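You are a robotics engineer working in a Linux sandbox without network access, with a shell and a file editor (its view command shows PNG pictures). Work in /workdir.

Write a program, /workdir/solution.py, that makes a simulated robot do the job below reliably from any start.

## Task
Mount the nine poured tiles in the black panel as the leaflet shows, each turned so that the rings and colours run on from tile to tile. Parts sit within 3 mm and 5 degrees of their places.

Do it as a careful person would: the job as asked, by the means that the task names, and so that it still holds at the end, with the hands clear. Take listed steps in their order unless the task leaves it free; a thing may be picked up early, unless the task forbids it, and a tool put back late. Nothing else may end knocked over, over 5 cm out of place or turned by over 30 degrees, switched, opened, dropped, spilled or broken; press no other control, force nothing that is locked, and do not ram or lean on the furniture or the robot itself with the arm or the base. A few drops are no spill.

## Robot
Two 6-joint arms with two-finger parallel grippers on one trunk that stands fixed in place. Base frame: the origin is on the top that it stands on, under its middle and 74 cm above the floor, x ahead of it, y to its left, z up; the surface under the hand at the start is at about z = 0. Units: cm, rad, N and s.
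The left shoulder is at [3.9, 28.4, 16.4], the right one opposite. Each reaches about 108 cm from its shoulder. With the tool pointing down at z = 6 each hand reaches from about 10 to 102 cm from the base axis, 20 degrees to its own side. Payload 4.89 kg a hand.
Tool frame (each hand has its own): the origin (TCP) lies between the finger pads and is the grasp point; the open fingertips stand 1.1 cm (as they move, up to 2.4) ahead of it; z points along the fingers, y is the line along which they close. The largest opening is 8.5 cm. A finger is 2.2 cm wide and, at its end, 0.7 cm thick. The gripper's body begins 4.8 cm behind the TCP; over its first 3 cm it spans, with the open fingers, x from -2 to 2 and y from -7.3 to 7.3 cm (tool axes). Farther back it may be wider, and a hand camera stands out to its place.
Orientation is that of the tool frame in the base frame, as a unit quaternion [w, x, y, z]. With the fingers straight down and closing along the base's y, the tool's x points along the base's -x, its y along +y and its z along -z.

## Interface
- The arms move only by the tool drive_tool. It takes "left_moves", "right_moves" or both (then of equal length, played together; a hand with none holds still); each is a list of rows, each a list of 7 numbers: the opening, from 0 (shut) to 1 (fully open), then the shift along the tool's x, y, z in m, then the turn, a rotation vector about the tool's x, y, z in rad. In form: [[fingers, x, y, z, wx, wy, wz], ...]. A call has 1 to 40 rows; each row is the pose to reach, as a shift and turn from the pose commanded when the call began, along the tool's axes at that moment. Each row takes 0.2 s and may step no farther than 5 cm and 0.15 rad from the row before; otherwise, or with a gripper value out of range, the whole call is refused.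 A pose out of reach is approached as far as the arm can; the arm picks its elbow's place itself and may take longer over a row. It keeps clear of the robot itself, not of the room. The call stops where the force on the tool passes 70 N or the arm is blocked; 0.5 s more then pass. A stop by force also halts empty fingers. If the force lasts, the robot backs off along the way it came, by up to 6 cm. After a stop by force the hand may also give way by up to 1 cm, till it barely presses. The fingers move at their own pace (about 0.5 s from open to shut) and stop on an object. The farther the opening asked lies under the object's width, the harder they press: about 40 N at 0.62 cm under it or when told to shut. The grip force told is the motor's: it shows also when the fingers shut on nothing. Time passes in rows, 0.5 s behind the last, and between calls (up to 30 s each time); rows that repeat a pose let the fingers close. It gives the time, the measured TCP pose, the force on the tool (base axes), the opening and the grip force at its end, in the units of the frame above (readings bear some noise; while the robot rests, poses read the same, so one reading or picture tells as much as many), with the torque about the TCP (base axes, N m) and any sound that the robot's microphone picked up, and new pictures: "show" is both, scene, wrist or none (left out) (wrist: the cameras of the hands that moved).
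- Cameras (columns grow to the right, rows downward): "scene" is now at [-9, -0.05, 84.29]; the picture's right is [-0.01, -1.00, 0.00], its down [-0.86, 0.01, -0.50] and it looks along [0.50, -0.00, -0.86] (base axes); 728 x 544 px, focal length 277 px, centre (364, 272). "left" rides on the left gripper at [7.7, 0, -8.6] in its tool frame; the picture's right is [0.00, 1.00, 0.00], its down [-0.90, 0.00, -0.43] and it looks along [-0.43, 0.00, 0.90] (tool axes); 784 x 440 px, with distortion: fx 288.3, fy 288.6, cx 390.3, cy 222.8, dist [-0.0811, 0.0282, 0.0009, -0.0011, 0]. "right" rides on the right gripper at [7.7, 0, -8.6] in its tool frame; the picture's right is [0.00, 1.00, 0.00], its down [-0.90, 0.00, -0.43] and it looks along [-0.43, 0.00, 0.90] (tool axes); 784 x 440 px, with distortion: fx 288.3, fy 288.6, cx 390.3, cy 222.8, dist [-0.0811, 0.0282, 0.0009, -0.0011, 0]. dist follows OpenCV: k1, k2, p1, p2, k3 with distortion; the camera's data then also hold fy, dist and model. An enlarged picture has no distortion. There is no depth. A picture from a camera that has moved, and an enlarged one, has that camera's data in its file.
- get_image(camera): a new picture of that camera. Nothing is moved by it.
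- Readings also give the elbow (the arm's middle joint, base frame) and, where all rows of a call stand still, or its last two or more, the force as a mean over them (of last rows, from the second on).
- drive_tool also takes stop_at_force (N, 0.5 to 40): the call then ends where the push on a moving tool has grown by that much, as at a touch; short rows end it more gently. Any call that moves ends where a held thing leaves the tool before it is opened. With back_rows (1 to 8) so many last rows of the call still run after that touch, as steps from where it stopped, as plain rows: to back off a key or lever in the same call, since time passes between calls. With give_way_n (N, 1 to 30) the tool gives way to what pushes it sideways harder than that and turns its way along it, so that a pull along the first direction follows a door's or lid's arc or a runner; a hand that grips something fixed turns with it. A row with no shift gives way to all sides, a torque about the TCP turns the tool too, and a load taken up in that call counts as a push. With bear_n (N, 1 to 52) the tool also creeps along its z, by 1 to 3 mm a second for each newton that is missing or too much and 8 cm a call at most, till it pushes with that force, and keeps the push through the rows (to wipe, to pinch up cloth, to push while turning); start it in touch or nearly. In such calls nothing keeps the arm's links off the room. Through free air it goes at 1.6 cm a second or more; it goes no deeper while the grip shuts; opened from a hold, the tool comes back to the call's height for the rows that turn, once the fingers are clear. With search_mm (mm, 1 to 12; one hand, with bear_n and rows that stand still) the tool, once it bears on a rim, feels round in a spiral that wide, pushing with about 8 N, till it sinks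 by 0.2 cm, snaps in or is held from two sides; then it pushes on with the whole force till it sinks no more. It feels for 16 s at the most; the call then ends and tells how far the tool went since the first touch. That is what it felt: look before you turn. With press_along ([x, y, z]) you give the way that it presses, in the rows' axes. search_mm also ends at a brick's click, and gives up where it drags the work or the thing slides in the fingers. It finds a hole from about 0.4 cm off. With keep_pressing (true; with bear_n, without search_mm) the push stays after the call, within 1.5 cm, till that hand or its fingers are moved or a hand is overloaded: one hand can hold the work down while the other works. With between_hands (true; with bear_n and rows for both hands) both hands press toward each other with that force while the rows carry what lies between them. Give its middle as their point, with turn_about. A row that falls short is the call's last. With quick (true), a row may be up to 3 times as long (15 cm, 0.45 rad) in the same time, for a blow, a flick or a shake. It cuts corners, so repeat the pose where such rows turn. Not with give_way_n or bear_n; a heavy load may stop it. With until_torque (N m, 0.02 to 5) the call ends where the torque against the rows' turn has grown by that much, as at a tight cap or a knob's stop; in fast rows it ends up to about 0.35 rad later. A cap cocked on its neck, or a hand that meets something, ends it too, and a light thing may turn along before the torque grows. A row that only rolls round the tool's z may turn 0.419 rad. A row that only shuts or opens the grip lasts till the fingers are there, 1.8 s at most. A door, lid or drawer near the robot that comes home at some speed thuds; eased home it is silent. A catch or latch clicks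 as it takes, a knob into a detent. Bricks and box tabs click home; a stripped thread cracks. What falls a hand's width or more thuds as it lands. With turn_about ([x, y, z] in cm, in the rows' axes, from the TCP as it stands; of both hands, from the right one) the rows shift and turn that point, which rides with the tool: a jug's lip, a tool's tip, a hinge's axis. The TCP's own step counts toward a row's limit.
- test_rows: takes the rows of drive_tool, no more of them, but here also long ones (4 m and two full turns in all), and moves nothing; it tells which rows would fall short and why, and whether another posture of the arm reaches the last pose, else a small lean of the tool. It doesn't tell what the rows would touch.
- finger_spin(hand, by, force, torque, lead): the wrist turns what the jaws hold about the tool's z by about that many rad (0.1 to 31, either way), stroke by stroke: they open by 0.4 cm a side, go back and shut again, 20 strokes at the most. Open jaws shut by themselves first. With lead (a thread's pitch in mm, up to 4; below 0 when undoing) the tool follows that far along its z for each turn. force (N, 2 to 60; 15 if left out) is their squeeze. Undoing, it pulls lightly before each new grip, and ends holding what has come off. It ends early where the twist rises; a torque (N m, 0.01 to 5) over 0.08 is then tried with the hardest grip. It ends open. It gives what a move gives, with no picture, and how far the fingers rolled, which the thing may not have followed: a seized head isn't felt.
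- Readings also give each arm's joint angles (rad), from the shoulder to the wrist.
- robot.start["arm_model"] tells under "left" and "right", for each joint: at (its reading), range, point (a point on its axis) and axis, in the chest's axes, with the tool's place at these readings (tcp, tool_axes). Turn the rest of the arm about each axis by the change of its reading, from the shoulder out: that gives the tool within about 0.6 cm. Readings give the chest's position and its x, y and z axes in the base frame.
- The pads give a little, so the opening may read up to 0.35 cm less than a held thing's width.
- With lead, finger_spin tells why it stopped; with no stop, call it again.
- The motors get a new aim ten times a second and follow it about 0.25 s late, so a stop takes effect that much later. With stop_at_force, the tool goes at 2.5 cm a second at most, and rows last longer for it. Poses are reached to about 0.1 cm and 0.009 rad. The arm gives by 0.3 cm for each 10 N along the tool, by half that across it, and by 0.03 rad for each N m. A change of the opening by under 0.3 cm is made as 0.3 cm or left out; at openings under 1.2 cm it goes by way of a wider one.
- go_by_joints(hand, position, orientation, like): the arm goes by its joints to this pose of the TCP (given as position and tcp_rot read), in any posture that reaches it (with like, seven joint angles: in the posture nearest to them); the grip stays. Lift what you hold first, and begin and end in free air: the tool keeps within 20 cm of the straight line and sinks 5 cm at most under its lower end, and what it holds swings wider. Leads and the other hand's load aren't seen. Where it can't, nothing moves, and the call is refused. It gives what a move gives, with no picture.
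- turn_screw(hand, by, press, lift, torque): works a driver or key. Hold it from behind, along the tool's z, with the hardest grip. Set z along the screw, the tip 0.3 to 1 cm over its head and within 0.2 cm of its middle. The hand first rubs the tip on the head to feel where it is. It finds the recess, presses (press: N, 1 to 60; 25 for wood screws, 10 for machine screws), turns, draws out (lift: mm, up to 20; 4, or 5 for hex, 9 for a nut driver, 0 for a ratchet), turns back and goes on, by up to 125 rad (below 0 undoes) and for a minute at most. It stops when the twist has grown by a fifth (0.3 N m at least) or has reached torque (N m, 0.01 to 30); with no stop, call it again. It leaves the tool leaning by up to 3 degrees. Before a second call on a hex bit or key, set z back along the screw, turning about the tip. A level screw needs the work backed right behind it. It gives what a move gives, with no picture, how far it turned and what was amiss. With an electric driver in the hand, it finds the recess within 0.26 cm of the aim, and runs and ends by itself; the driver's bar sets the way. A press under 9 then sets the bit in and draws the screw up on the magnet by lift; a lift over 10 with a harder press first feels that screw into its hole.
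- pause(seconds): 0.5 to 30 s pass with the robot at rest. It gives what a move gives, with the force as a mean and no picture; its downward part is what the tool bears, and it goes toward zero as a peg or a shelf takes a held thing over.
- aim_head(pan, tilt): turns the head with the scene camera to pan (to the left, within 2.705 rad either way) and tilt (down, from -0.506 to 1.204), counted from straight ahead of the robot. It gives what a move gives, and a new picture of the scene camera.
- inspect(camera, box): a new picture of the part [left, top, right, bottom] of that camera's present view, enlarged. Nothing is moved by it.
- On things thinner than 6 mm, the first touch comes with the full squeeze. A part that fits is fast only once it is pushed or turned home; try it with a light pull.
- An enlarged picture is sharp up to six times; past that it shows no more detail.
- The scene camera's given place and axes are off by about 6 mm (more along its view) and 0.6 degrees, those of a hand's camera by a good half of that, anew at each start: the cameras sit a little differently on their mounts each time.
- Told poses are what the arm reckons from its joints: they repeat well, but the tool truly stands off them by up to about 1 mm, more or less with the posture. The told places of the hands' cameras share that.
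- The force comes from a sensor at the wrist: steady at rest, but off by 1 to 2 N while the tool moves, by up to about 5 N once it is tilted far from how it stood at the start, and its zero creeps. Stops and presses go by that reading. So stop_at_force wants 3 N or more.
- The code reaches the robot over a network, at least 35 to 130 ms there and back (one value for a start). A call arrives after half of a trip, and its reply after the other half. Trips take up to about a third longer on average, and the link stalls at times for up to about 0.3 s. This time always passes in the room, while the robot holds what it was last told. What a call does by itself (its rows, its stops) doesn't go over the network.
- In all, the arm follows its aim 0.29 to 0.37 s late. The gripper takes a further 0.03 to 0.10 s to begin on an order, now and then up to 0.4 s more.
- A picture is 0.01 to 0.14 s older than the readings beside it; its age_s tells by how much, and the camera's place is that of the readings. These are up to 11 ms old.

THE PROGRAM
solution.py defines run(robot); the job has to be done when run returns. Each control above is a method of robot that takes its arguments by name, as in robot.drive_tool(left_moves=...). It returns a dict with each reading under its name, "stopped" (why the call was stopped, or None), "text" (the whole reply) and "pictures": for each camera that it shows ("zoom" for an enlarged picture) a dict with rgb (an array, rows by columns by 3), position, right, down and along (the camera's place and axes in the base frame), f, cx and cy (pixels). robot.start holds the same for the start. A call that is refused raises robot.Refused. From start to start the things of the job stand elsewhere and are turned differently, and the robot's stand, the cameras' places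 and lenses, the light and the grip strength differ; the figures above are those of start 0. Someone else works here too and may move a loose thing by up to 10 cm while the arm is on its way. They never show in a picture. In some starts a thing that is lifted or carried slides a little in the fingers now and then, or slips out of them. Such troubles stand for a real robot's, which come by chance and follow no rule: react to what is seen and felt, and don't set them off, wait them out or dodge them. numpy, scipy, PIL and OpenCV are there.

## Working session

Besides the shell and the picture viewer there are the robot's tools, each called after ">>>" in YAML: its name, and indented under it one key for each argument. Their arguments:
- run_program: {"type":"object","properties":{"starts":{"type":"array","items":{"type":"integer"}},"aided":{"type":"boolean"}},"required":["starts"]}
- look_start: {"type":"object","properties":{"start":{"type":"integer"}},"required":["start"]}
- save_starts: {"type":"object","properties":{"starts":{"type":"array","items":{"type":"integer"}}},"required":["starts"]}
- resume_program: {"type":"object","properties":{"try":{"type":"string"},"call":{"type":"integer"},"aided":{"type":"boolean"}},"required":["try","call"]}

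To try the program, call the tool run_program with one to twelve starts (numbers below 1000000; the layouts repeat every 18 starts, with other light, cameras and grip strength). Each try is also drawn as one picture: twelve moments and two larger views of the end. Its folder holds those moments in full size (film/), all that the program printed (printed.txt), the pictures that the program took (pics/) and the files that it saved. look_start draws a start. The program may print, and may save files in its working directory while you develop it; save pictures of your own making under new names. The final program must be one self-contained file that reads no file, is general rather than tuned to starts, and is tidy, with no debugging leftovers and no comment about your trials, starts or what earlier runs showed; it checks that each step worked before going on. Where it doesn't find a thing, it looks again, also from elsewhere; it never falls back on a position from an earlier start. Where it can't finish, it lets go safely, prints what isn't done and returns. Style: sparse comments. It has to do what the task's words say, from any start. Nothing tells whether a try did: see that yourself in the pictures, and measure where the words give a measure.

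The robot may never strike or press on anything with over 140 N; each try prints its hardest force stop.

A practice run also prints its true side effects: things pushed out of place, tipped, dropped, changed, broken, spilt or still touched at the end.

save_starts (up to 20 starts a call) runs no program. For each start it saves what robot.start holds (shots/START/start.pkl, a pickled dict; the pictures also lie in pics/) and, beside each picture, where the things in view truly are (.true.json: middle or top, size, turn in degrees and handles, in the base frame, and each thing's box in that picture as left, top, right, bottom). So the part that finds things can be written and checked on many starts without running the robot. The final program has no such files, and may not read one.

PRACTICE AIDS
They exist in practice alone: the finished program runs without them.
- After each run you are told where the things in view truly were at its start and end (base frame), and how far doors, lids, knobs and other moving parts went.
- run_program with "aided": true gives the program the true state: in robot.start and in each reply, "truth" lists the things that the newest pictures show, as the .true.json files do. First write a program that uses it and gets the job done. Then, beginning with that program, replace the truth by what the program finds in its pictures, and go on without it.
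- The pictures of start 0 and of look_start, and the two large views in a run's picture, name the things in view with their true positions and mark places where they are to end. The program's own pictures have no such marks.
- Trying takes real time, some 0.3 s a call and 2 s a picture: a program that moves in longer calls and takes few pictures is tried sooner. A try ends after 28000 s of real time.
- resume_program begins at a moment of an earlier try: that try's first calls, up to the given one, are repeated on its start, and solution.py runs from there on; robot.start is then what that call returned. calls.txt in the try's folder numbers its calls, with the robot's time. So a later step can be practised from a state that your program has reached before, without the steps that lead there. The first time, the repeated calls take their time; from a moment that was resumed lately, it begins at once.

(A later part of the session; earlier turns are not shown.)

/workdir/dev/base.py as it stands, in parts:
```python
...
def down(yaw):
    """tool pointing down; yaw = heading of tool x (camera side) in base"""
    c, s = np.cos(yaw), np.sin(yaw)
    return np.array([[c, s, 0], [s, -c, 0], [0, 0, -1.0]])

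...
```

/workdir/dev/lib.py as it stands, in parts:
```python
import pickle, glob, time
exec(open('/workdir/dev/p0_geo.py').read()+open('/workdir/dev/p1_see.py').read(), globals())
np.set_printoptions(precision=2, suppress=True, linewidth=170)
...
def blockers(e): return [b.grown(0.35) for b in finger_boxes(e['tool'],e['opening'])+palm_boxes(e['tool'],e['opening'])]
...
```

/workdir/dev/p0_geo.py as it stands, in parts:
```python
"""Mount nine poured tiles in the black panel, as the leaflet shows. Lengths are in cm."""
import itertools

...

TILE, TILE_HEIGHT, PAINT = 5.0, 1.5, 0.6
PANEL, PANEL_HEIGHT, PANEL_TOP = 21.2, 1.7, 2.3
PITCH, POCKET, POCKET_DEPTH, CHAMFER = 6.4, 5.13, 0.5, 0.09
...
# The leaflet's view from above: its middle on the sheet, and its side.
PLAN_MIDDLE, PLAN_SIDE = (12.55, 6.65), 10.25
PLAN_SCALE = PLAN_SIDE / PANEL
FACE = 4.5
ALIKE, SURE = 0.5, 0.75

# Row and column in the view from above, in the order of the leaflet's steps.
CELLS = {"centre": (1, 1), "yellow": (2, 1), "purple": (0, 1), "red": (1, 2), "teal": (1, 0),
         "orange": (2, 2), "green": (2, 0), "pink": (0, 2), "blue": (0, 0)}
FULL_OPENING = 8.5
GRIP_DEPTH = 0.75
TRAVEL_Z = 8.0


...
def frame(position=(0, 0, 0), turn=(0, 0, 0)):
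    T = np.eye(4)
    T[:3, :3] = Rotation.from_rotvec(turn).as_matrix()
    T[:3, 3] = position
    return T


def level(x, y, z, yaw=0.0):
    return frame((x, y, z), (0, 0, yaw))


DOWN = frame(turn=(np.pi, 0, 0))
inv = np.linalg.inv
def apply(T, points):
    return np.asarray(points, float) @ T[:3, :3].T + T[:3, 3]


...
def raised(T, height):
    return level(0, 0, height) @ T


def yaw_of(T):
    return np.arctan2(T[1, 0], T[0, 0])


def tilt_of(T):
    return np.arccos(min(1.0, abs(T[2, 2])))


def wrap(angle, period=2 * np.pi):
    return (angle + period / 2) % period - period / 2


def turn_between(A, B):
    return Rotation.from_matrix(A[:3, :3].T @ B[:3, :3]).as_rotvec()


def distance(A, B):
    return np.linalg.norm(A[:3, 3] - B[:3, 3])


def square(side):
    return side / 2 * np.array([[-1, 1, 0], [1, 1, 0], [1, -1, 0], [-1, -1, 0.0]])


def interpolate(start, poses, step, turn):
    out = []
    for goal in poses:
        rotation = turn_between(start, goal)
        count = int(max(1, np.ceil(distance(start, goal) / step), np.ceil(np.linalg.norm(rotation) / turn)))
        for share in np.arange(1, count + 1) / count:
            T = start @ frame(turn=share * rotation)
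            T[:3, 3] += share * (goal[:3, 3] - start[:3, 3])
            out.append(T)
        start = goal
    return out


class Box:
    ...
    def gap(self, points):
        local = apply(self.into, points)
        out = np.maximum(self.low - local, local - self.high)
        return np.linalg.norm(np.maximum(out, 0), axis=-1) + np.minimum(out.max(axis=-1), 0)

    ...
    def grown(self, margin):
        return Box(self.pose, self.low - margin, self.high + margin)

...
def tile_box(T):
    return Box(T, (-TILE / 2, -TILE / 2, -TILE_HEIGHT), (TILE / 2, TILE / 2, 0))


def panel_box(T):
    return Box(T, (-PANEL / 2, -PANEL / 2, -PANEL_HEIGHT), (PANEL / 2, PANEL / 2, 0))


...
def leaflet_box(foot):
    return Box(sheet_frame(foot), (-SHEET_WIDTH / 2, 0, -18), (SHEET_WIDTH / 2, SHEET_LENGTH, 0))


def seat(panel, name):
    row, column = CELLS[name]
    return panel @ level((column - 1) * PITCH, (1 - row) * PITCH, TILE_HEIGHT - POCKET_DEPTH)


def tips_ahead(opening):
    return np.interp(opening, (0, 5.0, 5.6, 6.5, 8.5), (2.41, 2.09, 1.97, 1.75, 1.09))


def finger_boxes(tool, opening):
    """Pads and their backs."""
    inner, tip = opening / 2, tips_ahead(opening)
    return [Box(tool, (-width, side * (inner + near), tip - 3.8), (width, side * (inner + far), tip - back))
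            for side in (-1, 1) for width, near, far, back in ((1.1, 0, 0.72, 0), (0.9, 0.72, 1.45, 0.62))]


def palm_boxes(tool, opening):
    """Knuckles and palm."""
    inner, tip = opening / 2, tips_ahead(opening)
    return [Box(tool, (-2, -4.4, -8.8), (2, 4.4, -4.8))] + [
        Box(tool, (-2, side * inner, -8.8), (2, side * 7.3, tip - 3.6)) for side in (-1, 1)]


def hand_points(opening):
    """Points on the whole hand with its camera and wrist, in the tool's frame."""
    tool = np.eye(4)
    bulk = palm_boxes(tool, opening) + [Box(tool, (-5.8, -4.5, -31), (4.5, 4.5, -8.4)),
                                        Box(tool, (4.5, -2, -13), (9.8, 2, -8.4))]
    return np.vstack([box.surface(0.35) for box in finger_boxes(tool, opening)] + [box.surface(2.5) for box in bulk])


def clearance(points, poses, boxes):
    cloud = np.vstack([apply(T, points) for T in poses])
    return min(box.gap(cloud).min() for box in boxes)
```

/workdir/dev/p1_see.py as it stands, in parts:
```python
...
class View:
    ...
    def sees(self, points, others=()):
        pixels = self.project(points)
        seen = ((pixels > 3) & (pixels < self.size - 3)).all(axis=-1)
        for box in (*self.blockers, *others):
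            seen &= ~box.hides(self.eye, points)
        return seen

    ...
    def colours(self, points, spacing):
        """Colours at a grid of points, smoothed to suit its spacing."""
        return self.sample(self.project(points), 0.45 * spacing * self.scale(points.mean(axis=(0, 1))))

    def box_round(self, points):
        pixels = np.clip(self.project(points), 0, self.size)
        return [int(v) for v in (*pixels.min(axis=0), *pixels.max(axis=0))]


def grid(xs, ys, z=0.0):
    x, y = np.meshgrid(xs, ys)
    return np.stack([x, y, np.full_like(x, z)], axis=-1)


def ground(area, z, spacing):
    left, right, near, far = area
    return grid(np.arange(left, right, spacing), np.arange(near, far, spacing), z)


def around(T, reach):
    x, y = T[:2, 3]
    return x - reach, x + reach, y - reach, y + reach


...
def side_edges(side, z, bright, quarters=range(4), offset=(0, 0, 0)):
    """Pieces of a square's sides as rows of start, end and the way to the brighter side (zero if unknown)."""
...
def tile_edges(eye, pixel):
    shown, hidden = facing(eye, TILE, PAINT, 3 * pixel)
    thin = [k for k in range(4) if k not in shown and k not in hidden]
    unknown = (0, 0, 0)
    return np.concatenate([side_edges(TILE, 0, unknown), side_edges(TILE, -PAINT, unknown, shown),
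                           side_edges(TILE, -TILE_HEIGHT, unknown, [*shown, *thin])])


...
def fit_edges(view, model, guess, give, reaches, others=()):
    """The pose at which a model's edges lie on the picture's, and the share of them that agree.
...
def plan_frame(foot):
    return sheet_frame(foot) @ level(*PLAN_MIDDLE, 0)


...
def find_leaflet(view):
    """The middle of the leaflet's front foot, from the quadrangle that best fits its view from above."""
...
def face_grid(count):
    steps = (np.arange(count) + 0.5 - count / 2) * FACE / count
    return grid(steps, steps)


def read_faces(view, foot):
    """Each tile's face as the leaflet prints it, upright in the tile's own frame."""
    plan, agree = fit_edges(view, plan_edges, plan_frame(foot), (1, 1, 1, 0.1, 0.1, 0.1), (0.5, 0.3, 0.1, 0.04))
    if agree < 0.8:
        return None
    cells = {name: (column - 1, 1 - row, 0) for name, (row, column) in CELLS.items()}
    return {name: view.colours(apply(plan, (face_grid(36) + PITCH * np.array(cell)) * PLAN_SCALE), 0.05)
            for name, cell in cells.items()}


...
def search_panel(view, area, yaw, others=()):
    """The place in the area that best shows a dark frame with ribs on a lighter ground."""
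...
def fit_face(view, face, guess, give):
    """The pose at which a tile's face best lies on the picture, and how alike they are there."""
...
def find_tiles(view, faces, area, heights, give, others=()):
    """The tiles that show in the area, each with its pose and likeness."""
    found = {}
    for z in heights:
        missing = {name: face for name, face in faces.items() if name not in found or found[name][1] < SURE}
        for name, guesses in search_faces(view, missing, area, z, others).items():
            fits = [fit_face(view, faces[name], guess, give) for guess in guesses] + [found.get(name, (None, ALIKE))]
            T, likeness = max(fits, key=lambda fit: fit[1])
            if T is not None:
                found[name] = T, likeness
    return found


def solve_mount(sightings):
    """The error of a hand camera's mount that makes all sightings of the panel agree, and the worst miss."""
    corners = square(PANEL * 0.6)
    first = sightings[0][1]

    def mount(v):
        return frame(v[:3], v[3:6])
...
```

```bash
cd /workdir/dev; python3 - <<'EOF'
import re
s=open('p0_geo.py').read()
s=s.replace("TILE, TILE_HEIGHT, PAINT = 5.0, 1.5, 0.6","TILE, TILE_HEIGHT, PAINT, BEVEL = 5.0, 1.5, 0.56, 0.12")
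s=s.replace("""PLAN_MIDDLE, PLAN_SIDE = (12.55, 6.65), 10.25
PLAN_SCALE = PLAN_SIDE / PANEL
FACE = 4.5
ALIKE, SURE = 0.5, 0.75
""","""PLAN_MIDDLE, PLAN_SIDE = (12.55, 6.65), 10.25
PLAN_SCALE, PRINT_SHIFT = PLAN_SIDE / PANEL, (0.075, -0.08, 0)
FACE = 4.5
ALIKE, SURE = 0.68, 0.8
""")
s=s.replace("""GRIP_DEPTH = 0.75
TRAVEL_Z = 8.0
""","""SQUEEZE, RELEASE = 4.3, 5.4
TRAVEL_Z, LOOK_Z = 8.0, 17.0
TABLE = (-3, 62, -52, 52)
NEAR_VIEW, WIDE_VIEW = [150, 40, 630, 400], [60, 0, 724, 375]
""")
open('p0_geo.py','w').write(s)

s=open('p1_see.py').read()
s=s.replace("side_edges(TILE, -TILE_HEIGHT, unknown, [*shown, *thin])])","side_edges(TILE, BEVEL - TILE_HEIGHT, unknown, [*shown, *thin])])")
s=s.replace("""    if agree < 0.8:
        return None
    cells = {name: (column - 1, 1 - row, 0) for name, (row, column) in CELLS.items()}
    return {name: view.colours(apply(plan, (face_grid(36) + PITCH * np.array(cell)) * PLAN_SCALE), 0.05)
            for name, cell in cells.items()}
""","""    if agree < 0.8 or not view.sees(apply(plan, square(PLAN_SIDE))).all():
        return None
    cells = {name: (column - 1, 1 - row, 0) for name, (row, column) in CELLS.items()}
    points = face_grid(36) + PRINT_SHIFT
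    return {name: view.colours(apply(plan, (points + PITCH * np.array(cell)) * PLAN_SCALE), 0.05)
            for name, cell in cells.items()}
""")
s=s.replace("""                found[name] = T, likeness
    return found
""","""                found[name] = T, likeness
    return {name: (T, likeness) for name, (T, likeness) in found.items()
            if not any(distance(T, rival) < 1.2 and better > likeness for rival, better in found.values())}


def fit_tile(view, guess, others=()):
    \"\"\"A tile's pose, sharpened by its edges where enough of them show.\"\"\"
    T, agree = fit_edges(view, tile_edges, guess, (0.1, 0.1, 0.3, 0.04, 0.04, 0.02), (0.15, 0.08, 0.05), others)
    return T if agree > 0.5 else guess
""")
open('p1_see.py','w').write(s)
EOF
cat > p2_arm.py <<'EOF'
# ---------------------------------------------------------------- arms

class Trouble(Exception):
    """A step did not work out."""


class Arm:
    ROLL_LIMIT = 2.98
    PARK_HEADING, PARK_RADIUS, PARK_Z = np.radians(150), 48.0, 37.0

    def __init__(self, robot, name):
        self.robot, self.name, self.reading = robot, name, robot.start
        self.side = 1 if name == "left" else -1
        model = robot.start["arm_model"][name]
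        self.base = np.array(model["point"][0][:2])
        self.offset = abs(np.dot(np.subtract(model["tcp"][:2], self.base), model["axis"][1][:2]))
        self.opening = FULL_OPENING
        self.mount_error = None
        self.parked = False

    @property
    def pose(self):
        w, x, y, z = self.reading[self.name + "_tcp_rot"]
        return frame(self.reading[self.name + "_position"], Rotation.from_quat((x, y, z, w)).as_rotvec())

    @property
    def width(self):
        return self.reading[self.name + "_grip_width"]

    @property
    def holding(self):
        return self.opening == SQUEEZE and self.width > SQUEEZE + 0.25

    def radius(self, point):
        return np.linalg.norm(point[:2] - self.base)

    def heading(self, point):
        dx, dy = point[:2] - self.base
        return np.arctan2(dy, dx) + self.side * np.arcsin(min(1.0, self.offset / self.radius(point)))

    def roll(self, T):
        """The last joint's angle, for a tool that points down."""
        return wrap(yaw_of(T) - self.heading(T[:3, 3]) - np.pi)

    def rolled(self, point, roll):
        return level(*point, self.heading(point) + np.pi + roll) @ DOWN

    def may_reach(self, T):
        return 24 < self.radius(T[:3, 3]) < 90 and abs(self.roll(T)) < self.ROLL_LIMIT

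    def sweep(self, start, goal, curved=False):
        """A way, straight or curved round the arm's foot, that turns the wrist as its joint allows."""
        def numbers(T):
            x, y = T[:2, 3] - self.base
            place = (np.hypot(x, y), np.arctan2(y, x)) if curved else (x, y)
            return np.array([*place, T[2, 3], self.roll(T), *turn_between(self.rolled(T[:3, 3], self.roll(T)), T)])

        def pose(v):
            place = v[0] * np.array([np.cos(v[1]), np.sin(v[1])]) if curved else v[:2]
            return self.rolled(np.array([*(self.base + place), v[2]]), v[3]) @ frame(turn=v[4:])

        a, b = numbers(start), numbers(goal)
        count = int(max(abs(b[3] - a[3]) / 0.6, distance(start, goal) / 8)) + 1
        return [pose(v) for v in np.linspace(a, b, count + 1)[1:]]

    def ways(self, goal, hub):
        """The direct way to the goal, then ways that do their turning over the hub."""
        start = self.pose
        yield self.sweep(start, goal)
        first, second = self.rolled(hub, self.roll(start)), self.rolled(hub, self.roll(goal))
        for leave, arrive in itertools.product((False, True), repeat=2):
            yield self.sweep(start, first, leave) + self.sweep(first, second) + self.sweep(second, goal, arrive)

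    def rows(self, poses):
        start = self.pose
        grip = float(self.opening / FULL_OPENING)
        return [[grip, *(apply(inv(start), T[:3, 3]) / 100).tolist(), *turn_between(start, T).tolist()]
                for T in poses]

    def can_follow(self, poses):
        try:
            reply = self.robot.test_rows(**{self.name + "_moves": self.rows(poses)})
        except self.robot.Refused:
            return False
        return "fall short" not in reply["text"]

    def move(self, poses, step=4.0, **options):
        """Returns why the move was stopped, if it was."""
        poses = interpolate(self.pose, poses, step, 0.135)
        for part in np.array_split(poses, (len(poses) + 37) // 38):
            rows = self.rows(part)
            self.reading = self.robot.drive_tool(**{self.name + "_moves": rows + rows[-1:]}, show="none", **options)
            if self.reading["stopped"]:
                break
        return self.reading["stopped"]

    def go(self, poses, step=4.0):
        stopped = self.move(poses, step)
        if stopped or distance(self.pose, poses[-1]) > 1.5:
            raise Trouble(f"the {self.name} arm did not arrive: {stopped}")

    def rise_to(self, z, step=1.5):
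        if self.pose[2, 3] < z - 0.2:
            self.go([raised(self.pose, z - self.pose[2, 3])], step)

    def set_fingers(self, opening):
        self.opening = opening
        self.move([self.pose] * 2)

    def swung(self, heading):
        return level(*self.base, self.PARK_Z, heading) @ level(
            self.PARK_RADIUS, -self.side * self.offset, 0, np.pi) @ DOWN

    def arc(self):
        return [self.swung(h) for h in np.linspace(0, self.side * self.PARK_HEADING, 31)]

    def park(self):
        """Swings the arm back, which bares the table round its foot."""
        if not self.parked:
            above = raised(self.pose, self.PARK_Z - self.pose[2, 3])
            self.go([above] + self.sweep(above, self.swung(0)) + self.arc()[1:], step=4.6)
            self.parked = True

    def unpark(self, goal):
        above = self.rolled(np.array([*goal[:2], self.PARK_Z]), 0)
        self.parked = False
        self.go(self.arc()[::-1] + self.sweep(self.swung(0), above) + [self.rolled(goal, 0)], step=4.6)


EOF
cat > p3_job.py <<'EOF'
# ---------------------------------------------------------------- the job

Grasp = collections.namedtuple("Grasp", "pose opening cost")


class Job:
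    def __init__(self, robot):
        self.robot = robot
        self.arms = [Arm(robot, "left"), Arm(robot, "right")]
        self.arm = None
        self.leaflet = self.faces = self.panel = None
        self.loose, self.seated = {}, set()

    # ------------------------------------------------------------ what is where

    def tile_boxes(self, but=None):
        poses = {**self.loose, **{name: seat(self.panel, name) for name in self.seated}}
        return [tile_box(T) for name, T in poses.items() if name != but]

    def obstacles(self, but=None):
        return self.tile_boxes(but) + [panel_box(self.panel), leaflet_box(self.leaflet).grown(1.5)]

    def travel_z(self):
        return max([TRAVEL_Z] + [T[2, 3] + 4.7 for T in self.loose.values()])

    def hub(self, z):
        return np.array([*self.panel[:2, 3], z])

    def note(self, name, T, slack=0.0):
        """Files a tile as seated or as loose."""
        wanted = seat(self.panel, name)
        off = apply(inv(wanted), T[:3, 3])
        self.seated.discard(name)
        self.loose.pop(name, None)
        if np.abs(off).max() < 0.2 + slack and np.linalg.norm(turn_between(wanted, T)) < 0.06 + 0.15 * slack:
            self.seated.add(name)
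        else:
            self.loose[name] = T

    # ------------------------------------------------------------ looking

    def scene_view(self, points, pan):
        whole = View(self.robot.aim_head(pan=pan, tilt=1.0)["pictures"]["scene"])
        return View(self.robot.inspect(camera="scene", box=whole.box_round(points))["pictures"]["zoom"])

    def hand_view(self, box):
        arm = self.arm
        picture = self.robot.inspect(camera=arm.name, box=box)["pictures"]["zoom"]
        hand = finger_boxes(arm.pose, arm.width) + palm_boxes(arm.pose, arm.width)
        return View(picture, np.eye(4) if arm.mount_error is None else arm.mount_error,
                    [part.grown(0.35) for part in hand])

    def survey(self):
        """Finds all things with the head's camera, the arms out of its way."""
        self.use(None)
        self.loose = {}
        near, far, right, left = TABLE
        for pan, area in ((0.0, TABLE), (0.25, (near, far, -12, left + 10)), (-0.25, (near, far, right - 10, 12))):
            view = self.scene_view(ground(area, 0, 5).reshape(-1, 3), pan)
            if self.faces is None:
                self.read_leaflet(view, pan)
            if self.panel is None or pan == 0:
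                self.find_panel(view, area)
            if self.faces is None or self.panel is None:
                continue
            missing = {name: face for name, face in self.faces.items() if name not in {*self.seated, *self.loose}}
            found = find_tiles(view, missing, area, (2.0, 4.0), (0.5, 0.5, 0.3, 0.05, 0.05, 0.2))
            self.loose.update({name: T for name, (T, _) in found.items()})
            if len(found) == len(missing):
                break
        if self.faces is None or self.panel is None:
            raise Trouble("the leaflet or the panel is not to be seen")

    def read_leaflet(self, view, pan):
        self.leaflet = find_leaflet(view)
        if self.leaflet is not None:
            close = self.scene_view(apply(plan_frame(self.leaflet), square(1.3 * PLAN_SIDE)), pan)
            self.faces = read_faces(close, self.leaflet)

    def fit_panel(self, view, guess, give, reaches):
        filled = [tile_box(seat(guess, name)) for name in self.seated]
        others = [box.grown(0.2) for box in filled + [tile_box(T) for T in self.loose.values()]]
        return fit_edges(view, panel_edges, guess, give, reaches, others)

    def find_panel(self, view, area):
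        """Searches for the panel. Its top side is the one that lies nearest to straight ahead at first."""
        guess = search_panel(view, area, -np.pi / 2 if self.panel is None else yaw_of(self.panel))
        if guess is None:
            return False
        T, agree = self.fit_panel(view, guess, (1, 1, 0.05, 0.005, 0.005, 0.05), (0.7, 0.4, 0.2, 0.1))
        if agree > 0.6:
            self.panel = level(*T[:2, 3], PANEL_TOP, yaw_of(T))
        return agree > 0.6

    def track_panel(self, view):
        T, agree = self.fit_panel(view, self.panel, (0.3, 0.3, 0.05, 0.002, 0.002, 0.02), (0.35, 0.15, 0.08))
        if agree > 0.7:
            self.panel = T
        elif not self.find_panel(view, around(self.panel, 12)):
            raise Trouble("the panel is not where it was")

    def calibrate(self):
        """Learns how the hand's camera truly sits, by viewing the panel from four sides."""
        arm, sightings = self.arm, []
        for roll, side in ((-2.2, 5), (-0.75, -5), (0.75, 5), (2.2, -5), (1.5, 0), (0, 0), (-1.5, 0)):
            way = self.way_to(arm.rolled(self.hub(LOOK_Z), roll) @ level(-2.6, side, 0))
            if way is None:
                continue
            arm.go(way)
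            view = self.hand_view(WIDE_VIEW)
            guess = search_panel(view, around(self.panel, 12), yaw_of(self.panel))
            if guess is None:
                continue
            T, agree = self.fit_panel(view, guess, (1, 1, 0.5, 0.01, 0.01, 0.05), (0.7, 0.4, 0.2, 0.1, 0.06))
            if agree > 0.7:
                sightings.append((view.told, T))
            if len(sightings) >= 4:
                mount_error, panel, miss = solve_mount(sightings[-4:])
                if miss < 0.25:
                    arm.mount_error, self.panel = mount_error, panel
                    return
        raise Trouble(f"the {arm.name} camera's views of the panel do not agree")

    def look_for(self, name, box, reach):
        """Looks with the hand's camera for a tile round the hand, and notes those near it too."""
        view = self.hand_view(box)
        faces = {other: face for other, face in self.faces.items() if other == name or other not in self.seated}
        found = find_tiles(view, faces, around(self.arm.pose, reach), (2.0, 4.0), (0.5, 0.5, 0.7, 0.15, 0.15, 0.2))
        for other, (T, likeness) in found.items():
            if other == name or likeness > SURE:
                self.loose[other] = fit_tile(view, T, self.tile_boxes(but=other))
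        return name in found

    def search(self, name):
        """Looks for a lost tile from higher up, with the head, and from all over the table."""
        self.loose.pop(name, None)
        if self.arm is not None:
            self.arm.rise_to(LOOK_Z, step=4.0)
            if self.look_for(name, WIDE_VIEW, 18):
                return
        self.survey()
        if name in self.loose:
            return
        for y, x in itertools.product((0, -16, -32, 16, 32), (36, 18)):
            point = np.array([x, y, LOOK_Z])
            self.use(self.arms_for(point)[0])
            way = self.way_to(self.arm.rolled(point, 0))
            if way is not None:
                self.arm.go(way)
                if self.look_for(name, WIDE_VIEW, 18):
                    return
        raise Trouble(f"the {name} tile is not to be seen")

    # ------------------------------------------------------------ getting about

    def arms_for(self, point):
        return sorted(self.arms, key=lambda arm: max(0, abs(arm.radius(point) - 52) - 24) - 0.1 * (arm is self.arm))

    def use(self, arm):
        """Brings one arm, or none, over the panel and parks the rest."""
        if self.arm is not None and arm is not self.arm:
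            self.arm.rise_to(self.travel_z())
            way = self.way_to(self.arm.rolled(self.hub(LOOK_Z), 0))
            if way is not None:
                self.arm.go(way)
        for other in self.arms:
            if other is not arm:
                other.park()
        self.arm = arm
        if arm is not None and arm.parked:
            arm.unpark(self.hub(LOOK_Z))
        if arm is not None and arm.mount_error is None:
            self.calibrate()

    def way_to(self, goal, then=()):
        """A way to the goal that the arm can follow, and on from there, and that keeps off the leaflet."""
        arm, points = self.arm, hand_points(FULL_OPENING)[::4]
        for way in arm.ways(goal, self.hub(max(goal[2, 3], arm.pose[2, 3]))):
            if clearance(points, way, [leaflet_box(self.leaflet)]) > 1.2 and arm.can_follow(way + list(then)):
                return way
        return None

    def over(self, T):
        return raised(T, max(2.0, self.travel_z() - T[2, 3]))

    # ------------------------------------------------------------ picking

    def release_height(self, name, held):
        """How far above its pocket's floor the tile must be let go for the hand to stay clear; None if too far."""
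        tool, boxes = seat(self.panel, name) @ inv(held), self.obstacles(but=name)
        points = np.vstack([hand_points(TILE), hand_points(RELEASE + 0.2)])
        heights = np.arange(0, 0.3, 0.07)
        return next((h for h in heights if clearance(points, [raised(tool, h)], boxes) > 0.05), None)

    def grasps(self, arm, name):
        """The ways for an arm to take a tile without touching anything else, best first."""
        tile, boxes, found = self.loose[name], self.obstacles(but=name), []
        for quarter, lean, depth in itertools.product(range(4), (0, 0.2, -0.2, 0.4, -0.4), (0.75, 0.5)):
            pose = tile @ level(0, 0, -depth, quarter * np.pi / 2) @ DOWN @ frame(turn=(0, lean, 0))
            pose = pose @ level(0, 0, -tips_ahead(TILE))
            if not arm.may_reach(pose):
                continue
            placing = seat(self.panel, name) @ inv(tile) @ pose
            height = self.release_height(name, inv(pose) @ tile) if arm.may_reach(placing) else None
            cost = 10 * abs(lean) + 3 * (0.75 - depth) + (6 if height is None else 2 * height)
            cost += 0.1 * abs(arm.roll(pose) - arm.roll(arm.pose)) + max(0, abs(arm.roll(pose)) - 2.7)
            for opening in (6.4, 5.7):
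                room = clearance(hand_points(opening), [pose, raised(pose, 1.5)], boxes)
                room = min(room, clearance(hand_points(TILE), [pose], boxes))
                if room > 0.03:
                    found.append(Grasp(pose, opening, cost + 6.4 - opening + 4 * max(0, 0.45 - room)))
        return sorted(found, key=lambda grasp: grasp.cost)

    def plan_pick(self, name, arms):
        for arm in arms:
            grasps, failed = self.grasps(arm, name), []
            if grasps:
                self.use(arm)
            for grasp in grasps:
                if any(np.linalg.norm(turn_between(T, grasp.pose)) < 0.01 for T in failed):
                    continue
                way = self.way_to(self.over(grasp.pose), [grasp.pose])
                if way is not None:
                    return grasp, way
                failed.append(grasp.pose)
        raise Trouble(f"no hand can get at the {name} tile")

    def approach(self, name):
        """Brings a hand over the tile, and returns the grasp once a look from there has confirmed it."""
        looked = False
        for _ in range(6):
            if name not in self.loose:
                self.search(name)
            arms = self.arms_for(self.loose[name][:3, 3])
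            grasp, way = self.plan_pick(name, sorted(arms, key=lambda arm: looked and arm is not self.arm))
            there = looked and distance(self.arm.pose, way[-1]) < 2.5
            self.arm.opening = grasp.opening
            self.arm.go(way)
            if there and len(way) == 1:
                return grasp
            looked = self.look_for(name, NEAR_VIEW, 11)
            if not looked:
                self.loose.pop(name)
        raise Trouble(f"the {name} tile does not stay in view")

    def pick(self, name):
        """Returns the tile's pose in the hand."""
        grasp = self.approach(name)
        arm = self.arm
        arm.go([raised(grasp.pose, 1.3)], step=1.5)
        if arm.move([grasp.pose], step=0.25, stop_at_force=6):
            raise Trouble(f"the fingers met something beside the {name} tile")
        arm.set_fingers(SQUEEZE)
        if not TILE - 0.4 < arm.width < TILE + 0.2:
            arm.set_fingers(grasp.opening)
            raise Trouble(f"the fingers did not close on the sides of the {name} tile")
        held = inv(arm.pose) @ self.loose.pop(name)
        arm.rise_to(self.travel_z() + 0.0, step=1.0)
        return held

    # ------------------------------------------------------------ placing

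    def see_held(self, name, view, held):
        """The tile's pose in the hand as the picture shows it."""
        guess = self.arm.pose @ held
        T, likeness = fit_face(view, self.faces[name], guess, (0.5, 0.5, 0.5, 0.15, 0.15, 0.1))
        if likeness < SURE:
            found = find_tiles(view, {name: self.faces[name]}, around(guess, 6), (guess[2, 3],),
                               (0.5, 0.5, 0.7, 0.3, 0.3, 0.1))
            T, likeness = max([(T, likeness), *found.values()], key=lambda fit: fit[1])
        if likeness < ALIKE or not self.arm.holding:
            raise Trouble(f"the {name} tile does not show in the hand")
        return inv(self.arm.pose) @ fit_tile(view, T)

    def line_up(self, name, held):
        """Brings the held tile just over its pocket, going by pictures that show both."""
        arm, height = self.arm, POCKET_DEPTH + 0.4
        way = self.way_to(self.over(seat(self.panel, name) @ inv(held)))
        for _ in range(6):
            if way is None:
                break
            arm.go(way, step=3.0)
            view = self.hand_view(NEAR_VIEW)
            held = self.see_held(name, view, held)
            view.blockers.append(tile_box(arm.pose @ held).grown(0.2))
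            self.track_panel(view)
            if self.release_height(name, held) is None:
                break
            low = raised(seat(self.panel, name) @ inv(held), height)
            if distance(arm.pose, low) < 0.25 and np.linalg.norm(turn_between(arm.pose, low)) < 0.03:
                return held
        raise Trouble(f"the {name} tile cannot be lined up with its pocket")
EOF
```

```text
(no output)
```

```bash
cd /workdir/dev; sed -i 's/^import itertools$/import collections\nimport itertools/' p0_geo.py
python3 - <<'EOF'
s=open('p0_geo.py').read()
s=s.replace('''def interpolate(start''','''def misplacement(A, B):
    """How far apart a tile's corners are in two poses."""
    return np.abs(apply(inv(A) @ B, square(TILE)) - square(TILE)).max()


def interpolate(start''')
open('p0_geo.py','w').write(s)
s=open('p2_arm.py').read()
s=s.replace('''    def rolled(self, point, roll):
        return level(*point, self.heading(point) + np.pi + roll) @ DOWN
''','''    def lean(self, T):
        return turn_between(self.rolled(T[:3, 3], self.roll(T)), T)

    def rolled(self, point, roll, lean=(0, 0, 0)):
        return level(*point, self.heading(point) + np.pi + roll) @ DOWN @ frame(turn=lean)
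''')
s=s.replace("*turn_between(self.rolled(T[:3, 3], self.roll(T)), T)])","*self.lean(T)])")
s=s.replace("v[2]]), v[3]) @ frame(turn=v[4:])","v[2]]), v[3], v[4:])")
open('p2_arm.py','w').write(s)
EOF
cat > p3_job.py <<'EOF'
# ---------------------------------------------------------------- the job

Grasp = collections.namedtuple("Grasp", "pose opening cost")


class Job:
    def __init__(self, robot):
        self.robot = robot
        self.arms = [Arm(robot, "left"), Arm(robot, "right")]
        self.arm = None
        self.leaflet = self.faces = self.panel = None
        self.loose, self.seated = {}, set()
        self.held = None

    # ------------------------------------------------------------ what is where

    def tile_boxes(self, but=None):
        poses = {**self.loose, **{name: seat(self.panel, name) for name in self.seated}}
        return [tile_box(T) for name, T in poses.items() if name != but]

    def obstacles(self, but=None):
        return self.tile_boxes(but) + [panel_box(self.panel), leaflet_box(self.leaflet).grown(1.5)]

    def travel_z(self):
        return max([TRAVEL_Z] + [T[2, 3] + 4.7 for T in self.loose.values()])

    def hub(self, z):
        return np.array([*self.panel[:2, 3], z])

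    def forget(self, name):
        self.seated.discard(name)
        self.loose.pop(name, None)

    def note(self, name, T):
        self.forget(name)
        if misplacement(seat(self.panel, name), T) < 0.28:
            self.seated.add(name)
        else:
            self.loose[name] = T

    # ------------------------------------------------------------ looking

    def scene_view(self, points, pan):
        whole = View(self.robot.aim_head(pan=pan, tilt=1.0)["pictures"]["scene"])
        return View(self.robot.inspect(camera="scene", box=whole.box_round(points))["pictures"]["zoom"])

    def hand_view(self, box):
        arm = self.arm
        picture = self.robot.inspect(camera=arm.name, box=box)["pictures"]["zoom"]
        hand = finger_boxes(arm.pose, arm.width) + palm_boxes(arm.pose, arm.width)
        return View(picture, np.eye(4) if arm.mount_error is None else arm.mount_error,
                    [part.grown(0.35) for part in hand])

    def survey(self):
        """Finds all things with the head's camera, the arms out of its way."""
        self.use(None)
        self.loose, panel_seen = {}, False
        near, far, right, left = TABLE
        for pan, area in ((0.0, TABLE), (0.25, (near, far, -25, left + 10)), (-0.25, (near, far, right - 10, 25))):
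            view = self.scene_view(ground(area, 0, 5).reshape(-1, 3), pan)
            if self.faces is None:
                self.read_leaflet(view, pan)
            if not panel_seen:
                panel_seen = self.find_panel(view, area)
                if panel_seen and self.seated:
                    self.review(pan)
            if self.faces is None or not panel_seen:
                continue
            missing = {name: face for name, face in self.faces.items() if name not in {*self.seated, *self.loose}}
            found = find_tiles(view, missing, area, (2.0, 4.0), (0.5, 0.5, 0.3, 0.05, 0.05, 0.2))
            self.loose.update({name: T for name, (T, _) in found.items()})
            if len(found) == len(missing):
                break
        if self.faces is None or not panel_seen:
            raise Trouble("the leaflet or the panel is not to be seen")

    def read_leaflet(self, view, pan):
        self.leaflet = find_leaflet(view)
        if self.leaflet is not None:
            close = self.scene_view(apply(plan_frame(self.leaflet), square(1.3 * PLAN_SIDE)), pan)
            self.faces = read_faces(close, self.leaflet)

    def review(self, pan):
        """Makes sure with the head's camera that the mounted tiles are still in their places."""
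        view = self.scene_view(apply(self.panel, square(1.4 * PANEL)), pan)
        self.find_panel(view, around(self.panel, 2))
        for name in list(self.seated):
            wanted = seat(self.panel, name)
            T, likeness = fit_face(view, self.faces[name], wanted, (0.3, 0.3, 0.01, 0.002, 0.002, 0.1))
            if likeness < ALIKE or misplacement(wanted, T) > 0.35:
                self.forget(name)

    def fit_panel(self, view, guess, give, reaches):
        tiles = [*self.loose.values(), *(seat(guess, name) for name in self.seated)]
        return fit_edges(view, panel_edges, guess, give, reaches, [tile_box(T).grown(0.2) for T in tiles])

    def find_panel(self, view, area):
        """Of the panel's four like sides, the one farthest from the robot at first counts as its top."""
        guess = search_panel(view, area, -np.pi / 2 if self.panel is None else yaw_of(self.panel))
        if guess is None:
            return False
        T, agree = self.fit_panel(view, guess, (1, 1, 0.5, 0.005, 0.005, 0.05), (0.7, 0.4, 0.2, 0.1))
        if agree > 0.6:
            self.panel = T
        return agree > 0.6

    def track_panel(self, view):
        T, agree = self.fit_panel(view, level(*self.panel[:2, 3], PANEL_TOP, yaw_of(self.panel)),
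                                  (0.3, 0.3, 0.05, 0.002, 0.002, 0.02), (0.35, 0.15, 0.08))
        if agree > 0.7:
            self.panel = T
        elif not self.find_panel(view, around(self.panel, 12)):
            raise Trouble("the panel is not where it was")

    def calibrate(self):
        """Learns how the hand's camera truly sits, by viewing the panel from four sides."""
        arm, sightings = self.arm, []
        for roll, side in ((-2.2, 5), (-0.75, -5), (0.75, 5), (2.2, -5), (1.5, 0), (0, 0), (-1.5, 0)):
            way = self.way_to(arm.rolled(self.hub(LOOK_Z), roll) @ level(-2.6, side, 0))
            if way is None:
                continue
            arm.go(way)
            view = self.hand_view(WIDE_VIEW)
            guess = search_panel(view, around(self.panel, 12), yaw_of(self.panel))
            if guess is None:
                continue
            T, agree = self.fit_panel(view, guess, (1, 1, 0.5, 0.01, 0.01, 0.05), (0.7, 0.4, 0.2, 0.1, 0.06))
            if agree > 0.7:
                sightings.append((view.told, T))
            if len(sightings) >= 4:
                mount_error, panel, miss = solve_mount(sightings[-4:])
                if miss < 0.25:
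                    arm.mount_error, self.panel = mount_error, panel
                    return
        raise Trouble(f"the {arm.name} camera's views of the panel do not agree")

    def look_for(self, name, box, reach):
        """Looks with the hand's camera for a tile round the hand, and notes the loose ones near it too."""
        view = self.hand_view(box)
        faces = {other: face for other, face in self.faces.items() if other not in self.seated}
        found = find_tiles(view, faces, around(self.arm.pose, reach), (2.0, 4.0), (0.5, 0.5, 0.7, 0.15, 0.15, 0.2))
        self.forget(name)
        for other, (T, likeness) in found.items():
            if other == name or likeness > SURE:
                self.note(other, fit_tile(view, T, self.tile_boxes(but=other)))
        return name in found

    def search(self, name):
        """Looks for a lost tile from higher up, with the head, and from all over the table."""
        if self.arm is not None:
            self.arm.rise_to(LOOK_Z, step=4.0)
            if self.look_for(name, WIDE_VIEW, 18):
                return
        self.survey()
        if name in self.loose:
            return
        for y, x in itertools.product((0, -16, -32, 16, 32), (36, 18)):
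            point = np.array([x, y, LOOK_Z])
            self.use(self.arms_for(point)[0])
            way = self.way_to(self.arm.rolled(point, 0))
            if way is not None:
                self.arm.go(way)
                if self.look_for(name, WIDE_VIEW, 18):
                    return
        raise Trouble(f"the {name} tile is not to be seen")

    # ------------------------------------------------------------ getting about

    def arms_for(self, point):
        return sorted(self.arms, key=lambda arm: max(0, abs(arm.radius(point) - 52) - 24) - 0.1 * (arm is self.arm))

    def use(self, arm):
        """Brings one arm, or none, over the panel and parks the rest."""
        if self.arm not in (None, arm):
            self.arm.rise_to(self.travel_z())
            way = self.way_to(self.arm.rolled(self.hub(LOOK_Z), 0))
            if way is not None:
                self.arm.go(way)
        for other in self.arms:
            if other is not arm:
                other.park()
        self.arm = arm
        if arm is None:
            return
        if arm.parked:
            arm.unpark(self.hub(LOOK_Z))
            if arm.mount_error is not None:
                self.find_panel(self.hand_view(WIDE_VIEW), around(self.panel, 12))
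        if arm.mount_error is None:
            self.calibrate()

    def way_to(self, goal, then=()):
        """A way to the goal that keeps off the leaflet, and that the arm can follow and go on from."""
        arm, points = self.arm, hand_points(FULL_OPENING)
        for way in arm.ways(goal, self.hub(max(goal[2, 3], arm.pose[2, 3]))):
            if clearance(points, way, [leaflet_box(self.leaflet)]) > 1.2 and arm.can_follow(way + list(then)):
                return way
        return None

    def over(self, T):
        return raised(T, max(2.0, self.travel_z() - T[2, 3]))

    # ------------------------------------------------------------ picking

    def release_height(self, name, held):
        """How far above its pocket's floor the tile must be let go for the hand to stay clear; None if too far."""
        tool, boxes = seat(self.panel, name) @ inv(held), self.obstacles(but=name)
        points = np.vstack([hand_points(TILE), hand_points(RELEASE + 0.2)])
        heights = np.arange(0, 0.3, 0.07)
        return next((h for h in heights if clearance(points, [raised(tool, h)], boxes) > 0.05), None)

    def grasps(self, arm, name):
        """The ways for an arm to take a tile without touching anything else, best first."""
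        tile, boxes, found = self.loose[name], self.obstacles(but=name), []
        for quarter, lean, depth in itertools.product(range(4), (0, 0.2, -0.2, 0.4, -0.4), (0.75, 0.5)):
            tips = tile @ level(0, 0, -depth, quarter * np.pi / 2) @ DOWN @ frame(turn=(0, lean, 0))
            pose = tips @ level(0, 0, -tips_ahead(TILE))
            if not arm.may_reach(pose):
                continue
            held = inv(pose) @ tile
            height = self.release_height(name, held) if arm.may_reach(seat(self.panel, name) @ inv(held)) else None
            cost = 10 * abs(lean) + 3 * (0.75 - depth) + (6 if height is None else 2 * height)
            cost += 0.1 * abs(arm.roll(pose) - arm.roll(arm.pose)) + max(0, abs(arm.roll(pose)) - 2.7)
            for opening in (6.4, 5.7):
                room = min(clearance(hand_points(opening), [pose, raised(pose, 1.5)], boxes),
                           clearance(hand_points(TILE), [pose], boxes))
                if room > 0.03:
                    found.append(Grasp(pose, opening, cost + 6.4 - opening + 4 * max(0, 0.45 - room)))
        return sorted(found, key=lambda grasp: grasp.cost)

    def plan_pick(self, name, arms):
        for arm in arms:
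            grasps, failed = self.grasps(arm, name), []
            if grasps:
                self.use(arm)
            for grasp in grasps:
                if any(np.linalg.norm(turn_between(T, grasp.pose)) < 0.01 for T in failed):
                    continue
                way = self.way_to(self.over(grasp.pose), [grasp.pose])
                if way is not None:
                    return grasp, way
                failed.append(grasp.pose)
        raise Trouble(f"no hand can get at the {name} tile")

    def approach(self, name):
        """Brings a hand over the tile, and returns the grasp once a look from there has confirmed it."""
        arms = self.arms_for(self.loose[name][:3, 3])
        for looks in range(5):
            grasp, way = self.plan_pick(name, arms)
            confirmed = looks > 0 and distance(self.arm.pose, way[-1]) < 2.5 and (len(way) == 1 or looks > 1)
            self.arm.opening = grasp.opening
            self.arm.go(way)
            if confirmed:
                return grasp
            self.look_for(name, NEAR_VIEW, 11)
            if name not in self.loose:
                break
            arms.sort(key=lambda arm: arm is not self.arm)
        raise Trouble(f"the {name} tile is not where it was")

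    def pick(self, name):
        grasp = self.approach(name)
        arm = self.arm
        arm.go([raised(grasp.pose, 1.2)], step=1.5)
        if arm.move([grasp.pose], step=0.1, stop_at_force=6):
            raise Trouble(f"the fingers met something at the {name} tile")
        arm.set_fingers(SQUEEZE)
        if not TILE - 0.4 < arm.width < TILE + 0.2:
            arm.set_fingers(grasp.opening)
            raise Trouble(f"the fingers did not close on the sides of the {name} tile")
        self.held = inv(arm.pose) @ self.loose.pop(name)
        arm.go([self.over(arm.pose)], step=1.0)

    # ------------------------------------------------------------ placing

    def see_held(self, name, view):
        """Measures how the tile sits in the hand."""
        guess = self.arm.pose @ self.held
        T, likeness = fit_face(view, self.faces[name], guess, (0.5, 0.5, 0.5, 0.15, 0.15, 0.1))
        if likeness < SURE:
            found = find_tiles(view, {name: self.faces[name]}, around(guess, 6), (guess[2, 3],),
                               (0.5, 0.5, 0.7, 0.3, 0.3, 0.1))
            T, likeness = max([(T, likeness), *found.values()], key=lambda fit: fit[1])
        if likeness < ALIKE or not self.arm.holding:
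            raise Trouble(f"the {name} tile does not show in the hand")
        self.held = inv(self.arm.pose) @ fit_tile(view, T)

    def home(self, name):
        """The tool's pose that puts the held tile in its place."""
        return seat(self.panel, name) @ inv(self.held)

    def line_up(self, name, goal):
        """Brings the held tile just over its pocket, going by pictures that show both."""
        arm = self.arm
        for _ in range(5):
            way = self.way_to(goal, [self.home(name)])
            if way is None:
                break
            arm.go(way, step=3.0)
            view = self.hand_view(NEAR_VIEW)
            self.see_held(name, view)
            view.blockers.append(tile_box(arm.pose @ self.held).grown(0.2))
            self.track_panel(view)
            if self.release_height(name, self.held) is None:
                break
            goal = raised(self.home(name), POCKET_DEPTH + 0.4)
            if misplacement(arm.pose, goal) < 0.25:
                return
            if np.linalg.norm((goal - arm.pose)[:2, 3]) > 0.7:
                arm.rise_to(self.travel_z())
                goal = self.over(goal)
        raise Trouble(f"the {name} tile cannot be lined up with its pocket")

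    def place(self, name):
        arm, goal = self.arm, self.over(self.home(name))
        for _ in range(3):
            self.line_up(name, goal)
            home, height = self.home(name), self.release_height(name, self.held)
            arm.go([raised(home, POCKET_DEPTH + 0.2)])
            arm.move([raised(home, height or -0.05)], step=0.08, stop_at_force=5)
            if not arm.holding:
                raise Trouble(f"the {name} tile slipped out")
            if arm.pose[2, 3] - home[2, 3] < max(0.25, height + 0.06):
                arm.set_fingers(RELEASE)
                arm.go([self.over(arm.pose)], step=0.7)
                return
            goal = raised(arm.pose, 0.5)
        raise Trouble(f"the {name} tile does not go into its pocket")

    def check(self, name):
        view = self.hand_view(NEAR_VIEW)
        self.seated.add(name)
        self.track_panel(view)
        T, likeness = fit_face(view, self.faces[name], seat(self.panel, name), (0.5, 0.5, 0.5, 0.1, 0.1, 0.1))
        self.forget(name)
        if likeness > ALIKE:
            self.note(name, fit_tile(view, T, self.tile_boxes()))

    def set_aside(self, name):
        """Lays the held tile on a free spot beside the panel."""
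        arm = self.arm
        arm.rise_to(self.travel_z())
        beside = grid(np.r_[-30.0:-16:2, 18:31:2], np.arange(-8.0, 9, 2), -0.5).reshape(-1, 3)
        spots = apply(self.panel, beside)
        room = np.min([box.gap(spots) for box in self.obstacles()], axis=0)
        merit = np.minimum(room, 7) - 0.05 * np.abs(beside).sum(axis=1) - 0.01 * np.abs(spots[:, 1] - arm.pose[1, 3])
        for spot in spots[np.argsort(-merit)[:15]]:
            roll = np.clip(arm.roll(arm.pose), -2.5, 2.5)
            goal = arm.rolled(np.array([*spot[:2], self.travel_z()]), roll, arm.lean(arm.pose))
            way = self.way_to(goal, [raised(goal, -5)])
            if way is not None:
                arm.go(way, step=3.0)
                break
        arm.move([raised(arm.pose, 2.5 - arm.pose[2, 3])], step=0.1, stop_at_force=5)
        if arm.holding:
            self.loose[name] = arm.pose @ self.held
        arm.set_fingers(6.0)

    # ------------------------------------------------------------ the whole

    def recover(self, name):
        """Leaves the hand empty and clear of the table."""
        for _ in range(2):
            try:
                if self.arm is not None and self.arm.holding:
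                    self.set_aside(name)
                if self.arm is not None:
                    self.arm.rise_to(self.travel_z())
                return
            except Trouble as trouble:
                print(trouble)

    def mount(self, name):
        for _ in range(8):
            try:
                if name not in self.loose and name not in self.seated:
                    self.search(name)
                if name in self.seated:
                    return
                self.pick(name)
                self.place(name)
                self.check(name)
            except Trouble as trouble:
                print(trouble)
                self.recover(name)


def run(robot):
    job = Job(robot)
    try:
        job.survey()
        for _ in range(2):
            for name in CELLS:
                job.mount(name)
            job.survey()
            if len(job.seated) == len(CELLS):
                break
    except Trouble as trouble:
        print(trouble)
    missing = [name for name in CELLS if name not in job.seated]
    print("Not mounted: " + ", ".join(missing) if missing else "All nine tiles are mounted.")
EOF
cat > dbg.py <<'EOF'


# ======== debug wrapper (development only)
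import pickle, time
np.set_printoptions(precision=2, suppress=True, linewidth=200)
TRUTH, LOG, CLOCK = {}, [], [0.0, 0]
def _tn(n): return 'white' if n == 'centre' else n
def _true(n):
    t = TRUTH.get(_tn(n))
    return t and level(t['centre'][0], t['centre'][1], t['foot_top_z'][1] if not t['tilt'] else t['centre'][2] + .75, np.radians(t['yaw']))
def _err(T, n, period=360):
    U = _true(n)
    if U is None: return '(%.2f %.2f %.2f yaw %.1f tilt %.1f)' % (*T[:3, 3], np.degrees(yaw_of(T)), np.degrees(tilt_of(T)))
    return 'err(%.2f %.2f %.2f yaw %.1f tilt %.1f/%d)' % (*(T[:3, 3] - U[:3, 3]), wrap(np.degrees(yaw_of(T) - yaw_of(U)), period), np.degrees(tilt_of(T)), TRUTH[_tn(n)]['tilt'])
def say(*a): print('[%5.0f #%d]' % tuple(CLOCK), *a)
class _Robot:
    def __init__(self, r):
        self._r, self.start, self.Refused = r, r.start, r.Refused
        for t in r.start.get('truth', ()): TRUTH[t['name'].split()[0]] = t
    def __getattr__(self, k):
        f = getattr(self._r, k)
        def call(**kw):
            CLOCK[1] += 1
            try: r = f(**kw)
            except self.Refused as e:
                say('REFUSED', k, str(e)[:200]); raise
            CLOCK[0] = r.get('time_s', CLOCK[0])
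            for t in r.get('truth', ()): TRUTH[t['name'].split()[0]] = t
            if r.get('stopped') and 'stop_at_force' not in kw or 'thud' in r['text'] or 'sound' in r['text']: say('STOP/SOUND', k, r.get('stopped'), [l for l in r['text'].split('\n') if 'sound' in l or 'thud' in l])
            if k == 'test_rows' and 'fall short' in r['text']: say('  no way:', r['text'][:110].replace('\n', ' '))
            if 'stop_at_force' in kw:
                h = 'left' if 'left_moves' in kw else 'right'
                say('  guarded', str(r['stopped'])[:60], 'z', r[h + '_position'][2], 'F', r[h + '_wrist_force'], 'w', r[h + '_grip_width'])
            return r
        return call
def _after(cls, name, hook):
    f = getattr(cls, name)
    def g(self, *a, **k):
        r = f(self, *a, **k); hook(self, r, *a, **k); return r
    setattr(cls, name, g)
LAST = {}
def _spy(name, keep):
    f = globals()[name]
    def g(*a, **k):
        r = f(*a, **k); LAST[name] = r; keep and keep(r, *a, **k); return r
    globals()[name] = g
_spy('fit_edges', None); _spy('fit_face', None); _spy('find_tiles', None)
_spy('solve_mount', lambda r, s: say('mount', r[0][:3, 3], np.degrees(turn_between(np.eye(4), r[0])), 'miss %.3f' % r[2], _err(r[1], 'mounting', 90)))
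def _keep(self, v, *a):
    import copy
    LOG.append(dict(call=CLOCK[1], rgb=cv2.imencode('.png', v.image.astype(np.uint8))[1], view={k: x for k, x in v.__dict__.items() if k not in ('image', 'blurred', 'blockers')},
                    tool=self.arm and self.arm.pose, width=self.arm and self.arm.width, truth=dict(TRUTH), panel=self.panel, loose=dict(self.loose), seated=set(self.seated), held=self.held, leaflet=self.leaflet))
    LAST['job'] = self
_after(Job, 'hand_view', _keep); _after(Job, 'scene_view', _keep)
_after(Job, 'survey', lambda s, r: say('survey', sorted(s.seated), 'panel', _err(s.panel, 'mounting', 90), {n: (round(T[0, 3], 1), round(T[1, 3], 1), round(LAST['find_tiles'].get(n, (0, 0))[1], 2)) for n, T in s.loose.items()}))
_after(Job, 'look_for', lambda s, r, n, *a: say('look', n, _err(s.loose[n], n) if n in s.loose else 'SEATED' if n in s.seated else 'NOT FOUND', {m: round(float(l), 2) for m, (T, l) in LAST['find_tiles'].items()}, 'agree %.2f' % LAST['fit_edges'][1]))
_after(Job, 'plan_pick', lambda s, r, n, a: say('plan', n, s.arm.name, 'open', r[0].opening, 'cost %.2f' % r[0].cost, 'roll %.2f' % s.arm.roll(r[0].pose), 'held', (inv(r[0].pose) @ s.loose[n])[:3, 3], 'lean', s.arm.lean(r[0].pose), 'way', len(r[1])))
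_after(Job, 'see_held', lambda s, r, n, v: say('  held', s.held[:3, 3], np.degrees(turn_between(DOWN, s.held @ level(0, 0, 0, -np.round(yaw_of(DOWN @ s.held) / (np.pi / 2)) * np.pi / 2))), 'like %.2f agree %.2f' % (LAST['fit_face'][1], LAST['fit_edges'][1]), _err(s.arm.pose @ s.held, n), 'w', s.arm.width))
_after(Job, 'track_panel', lambda s, r, v: say('  panel', _err(s.panel, 'mounting', 90), 'agree %.2f' % LAST['fit_edges'][1]))
_after(Job, 'check', lambda s, r, n: say('CHECK', n, n in s.seated, 'off', apply(inv(seat(s.panel, n)), LAST['fit_edges'][0][:3, 3]), 'mis %.2f' % misplacement(seat(s.panel, n), LAST['fit_edges'][0]), 'like %.2f agree %.2f' % (LAST['fit_face'][1], LAST['fit_edges'][1]), _err(LAST['fit_edges'][0], n)))
_after(Job, 'set_aside', lambda s, r, n: say('set aside', n, s.arm.pose[:3, 3]))
_run = run
def run(robot):
    t = time.process_time()
    try: _run(_Robot(robot))
    finally:
        say('cpu %.0f' % (time.process_time() - t))
        pickle.dump(dict(log=LOG, faces=LAST['job'].faces), open('log.pkl', 'wb'))
EOF
cat > build.sh <<'EOF'
#!/bin/bash
cd /workdir/dev
cat p0_geo.py p1_see.py p2_arm.py p3_job.py > ../solution.py
for extra in "$@"; do cat $extra >> ../solution.py; done
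python3 -m py_compile ../solution.py && rm -rf ../__pycache__ && wc -l ../solution.py
EOF
chmod +x build.sh; ./build.sh dbg.py; tail -c 300 p0_geo.py; tail -c 200 p1_see.py; grep -n "show" ex4.py | head -3
```

```text
1122 ../solution.py
5, -2, -13), (9.8, 2, -8.4))]
    return np.vstack([box.surface(0.35) for box in finger_boxes(tool, opening)] + [box.surface(2.5) for box in bulk])


def clearance(points, poses, boxes):
    cloud = np.vstack([apply(T, points) for T in poses])
    return min(box.gap(cloud).min() for box in boxes)


), v[:6] * firmness]),
                        (0, 0, 0, 0, 0, 0, *first[:2, 3], yaw_of(first)))
    return mount(fit.x), level(fit.x[6], fit.x[7], PANEL_TOP, fit.x[8]), np.abs(misses(fit.x)).max()
```

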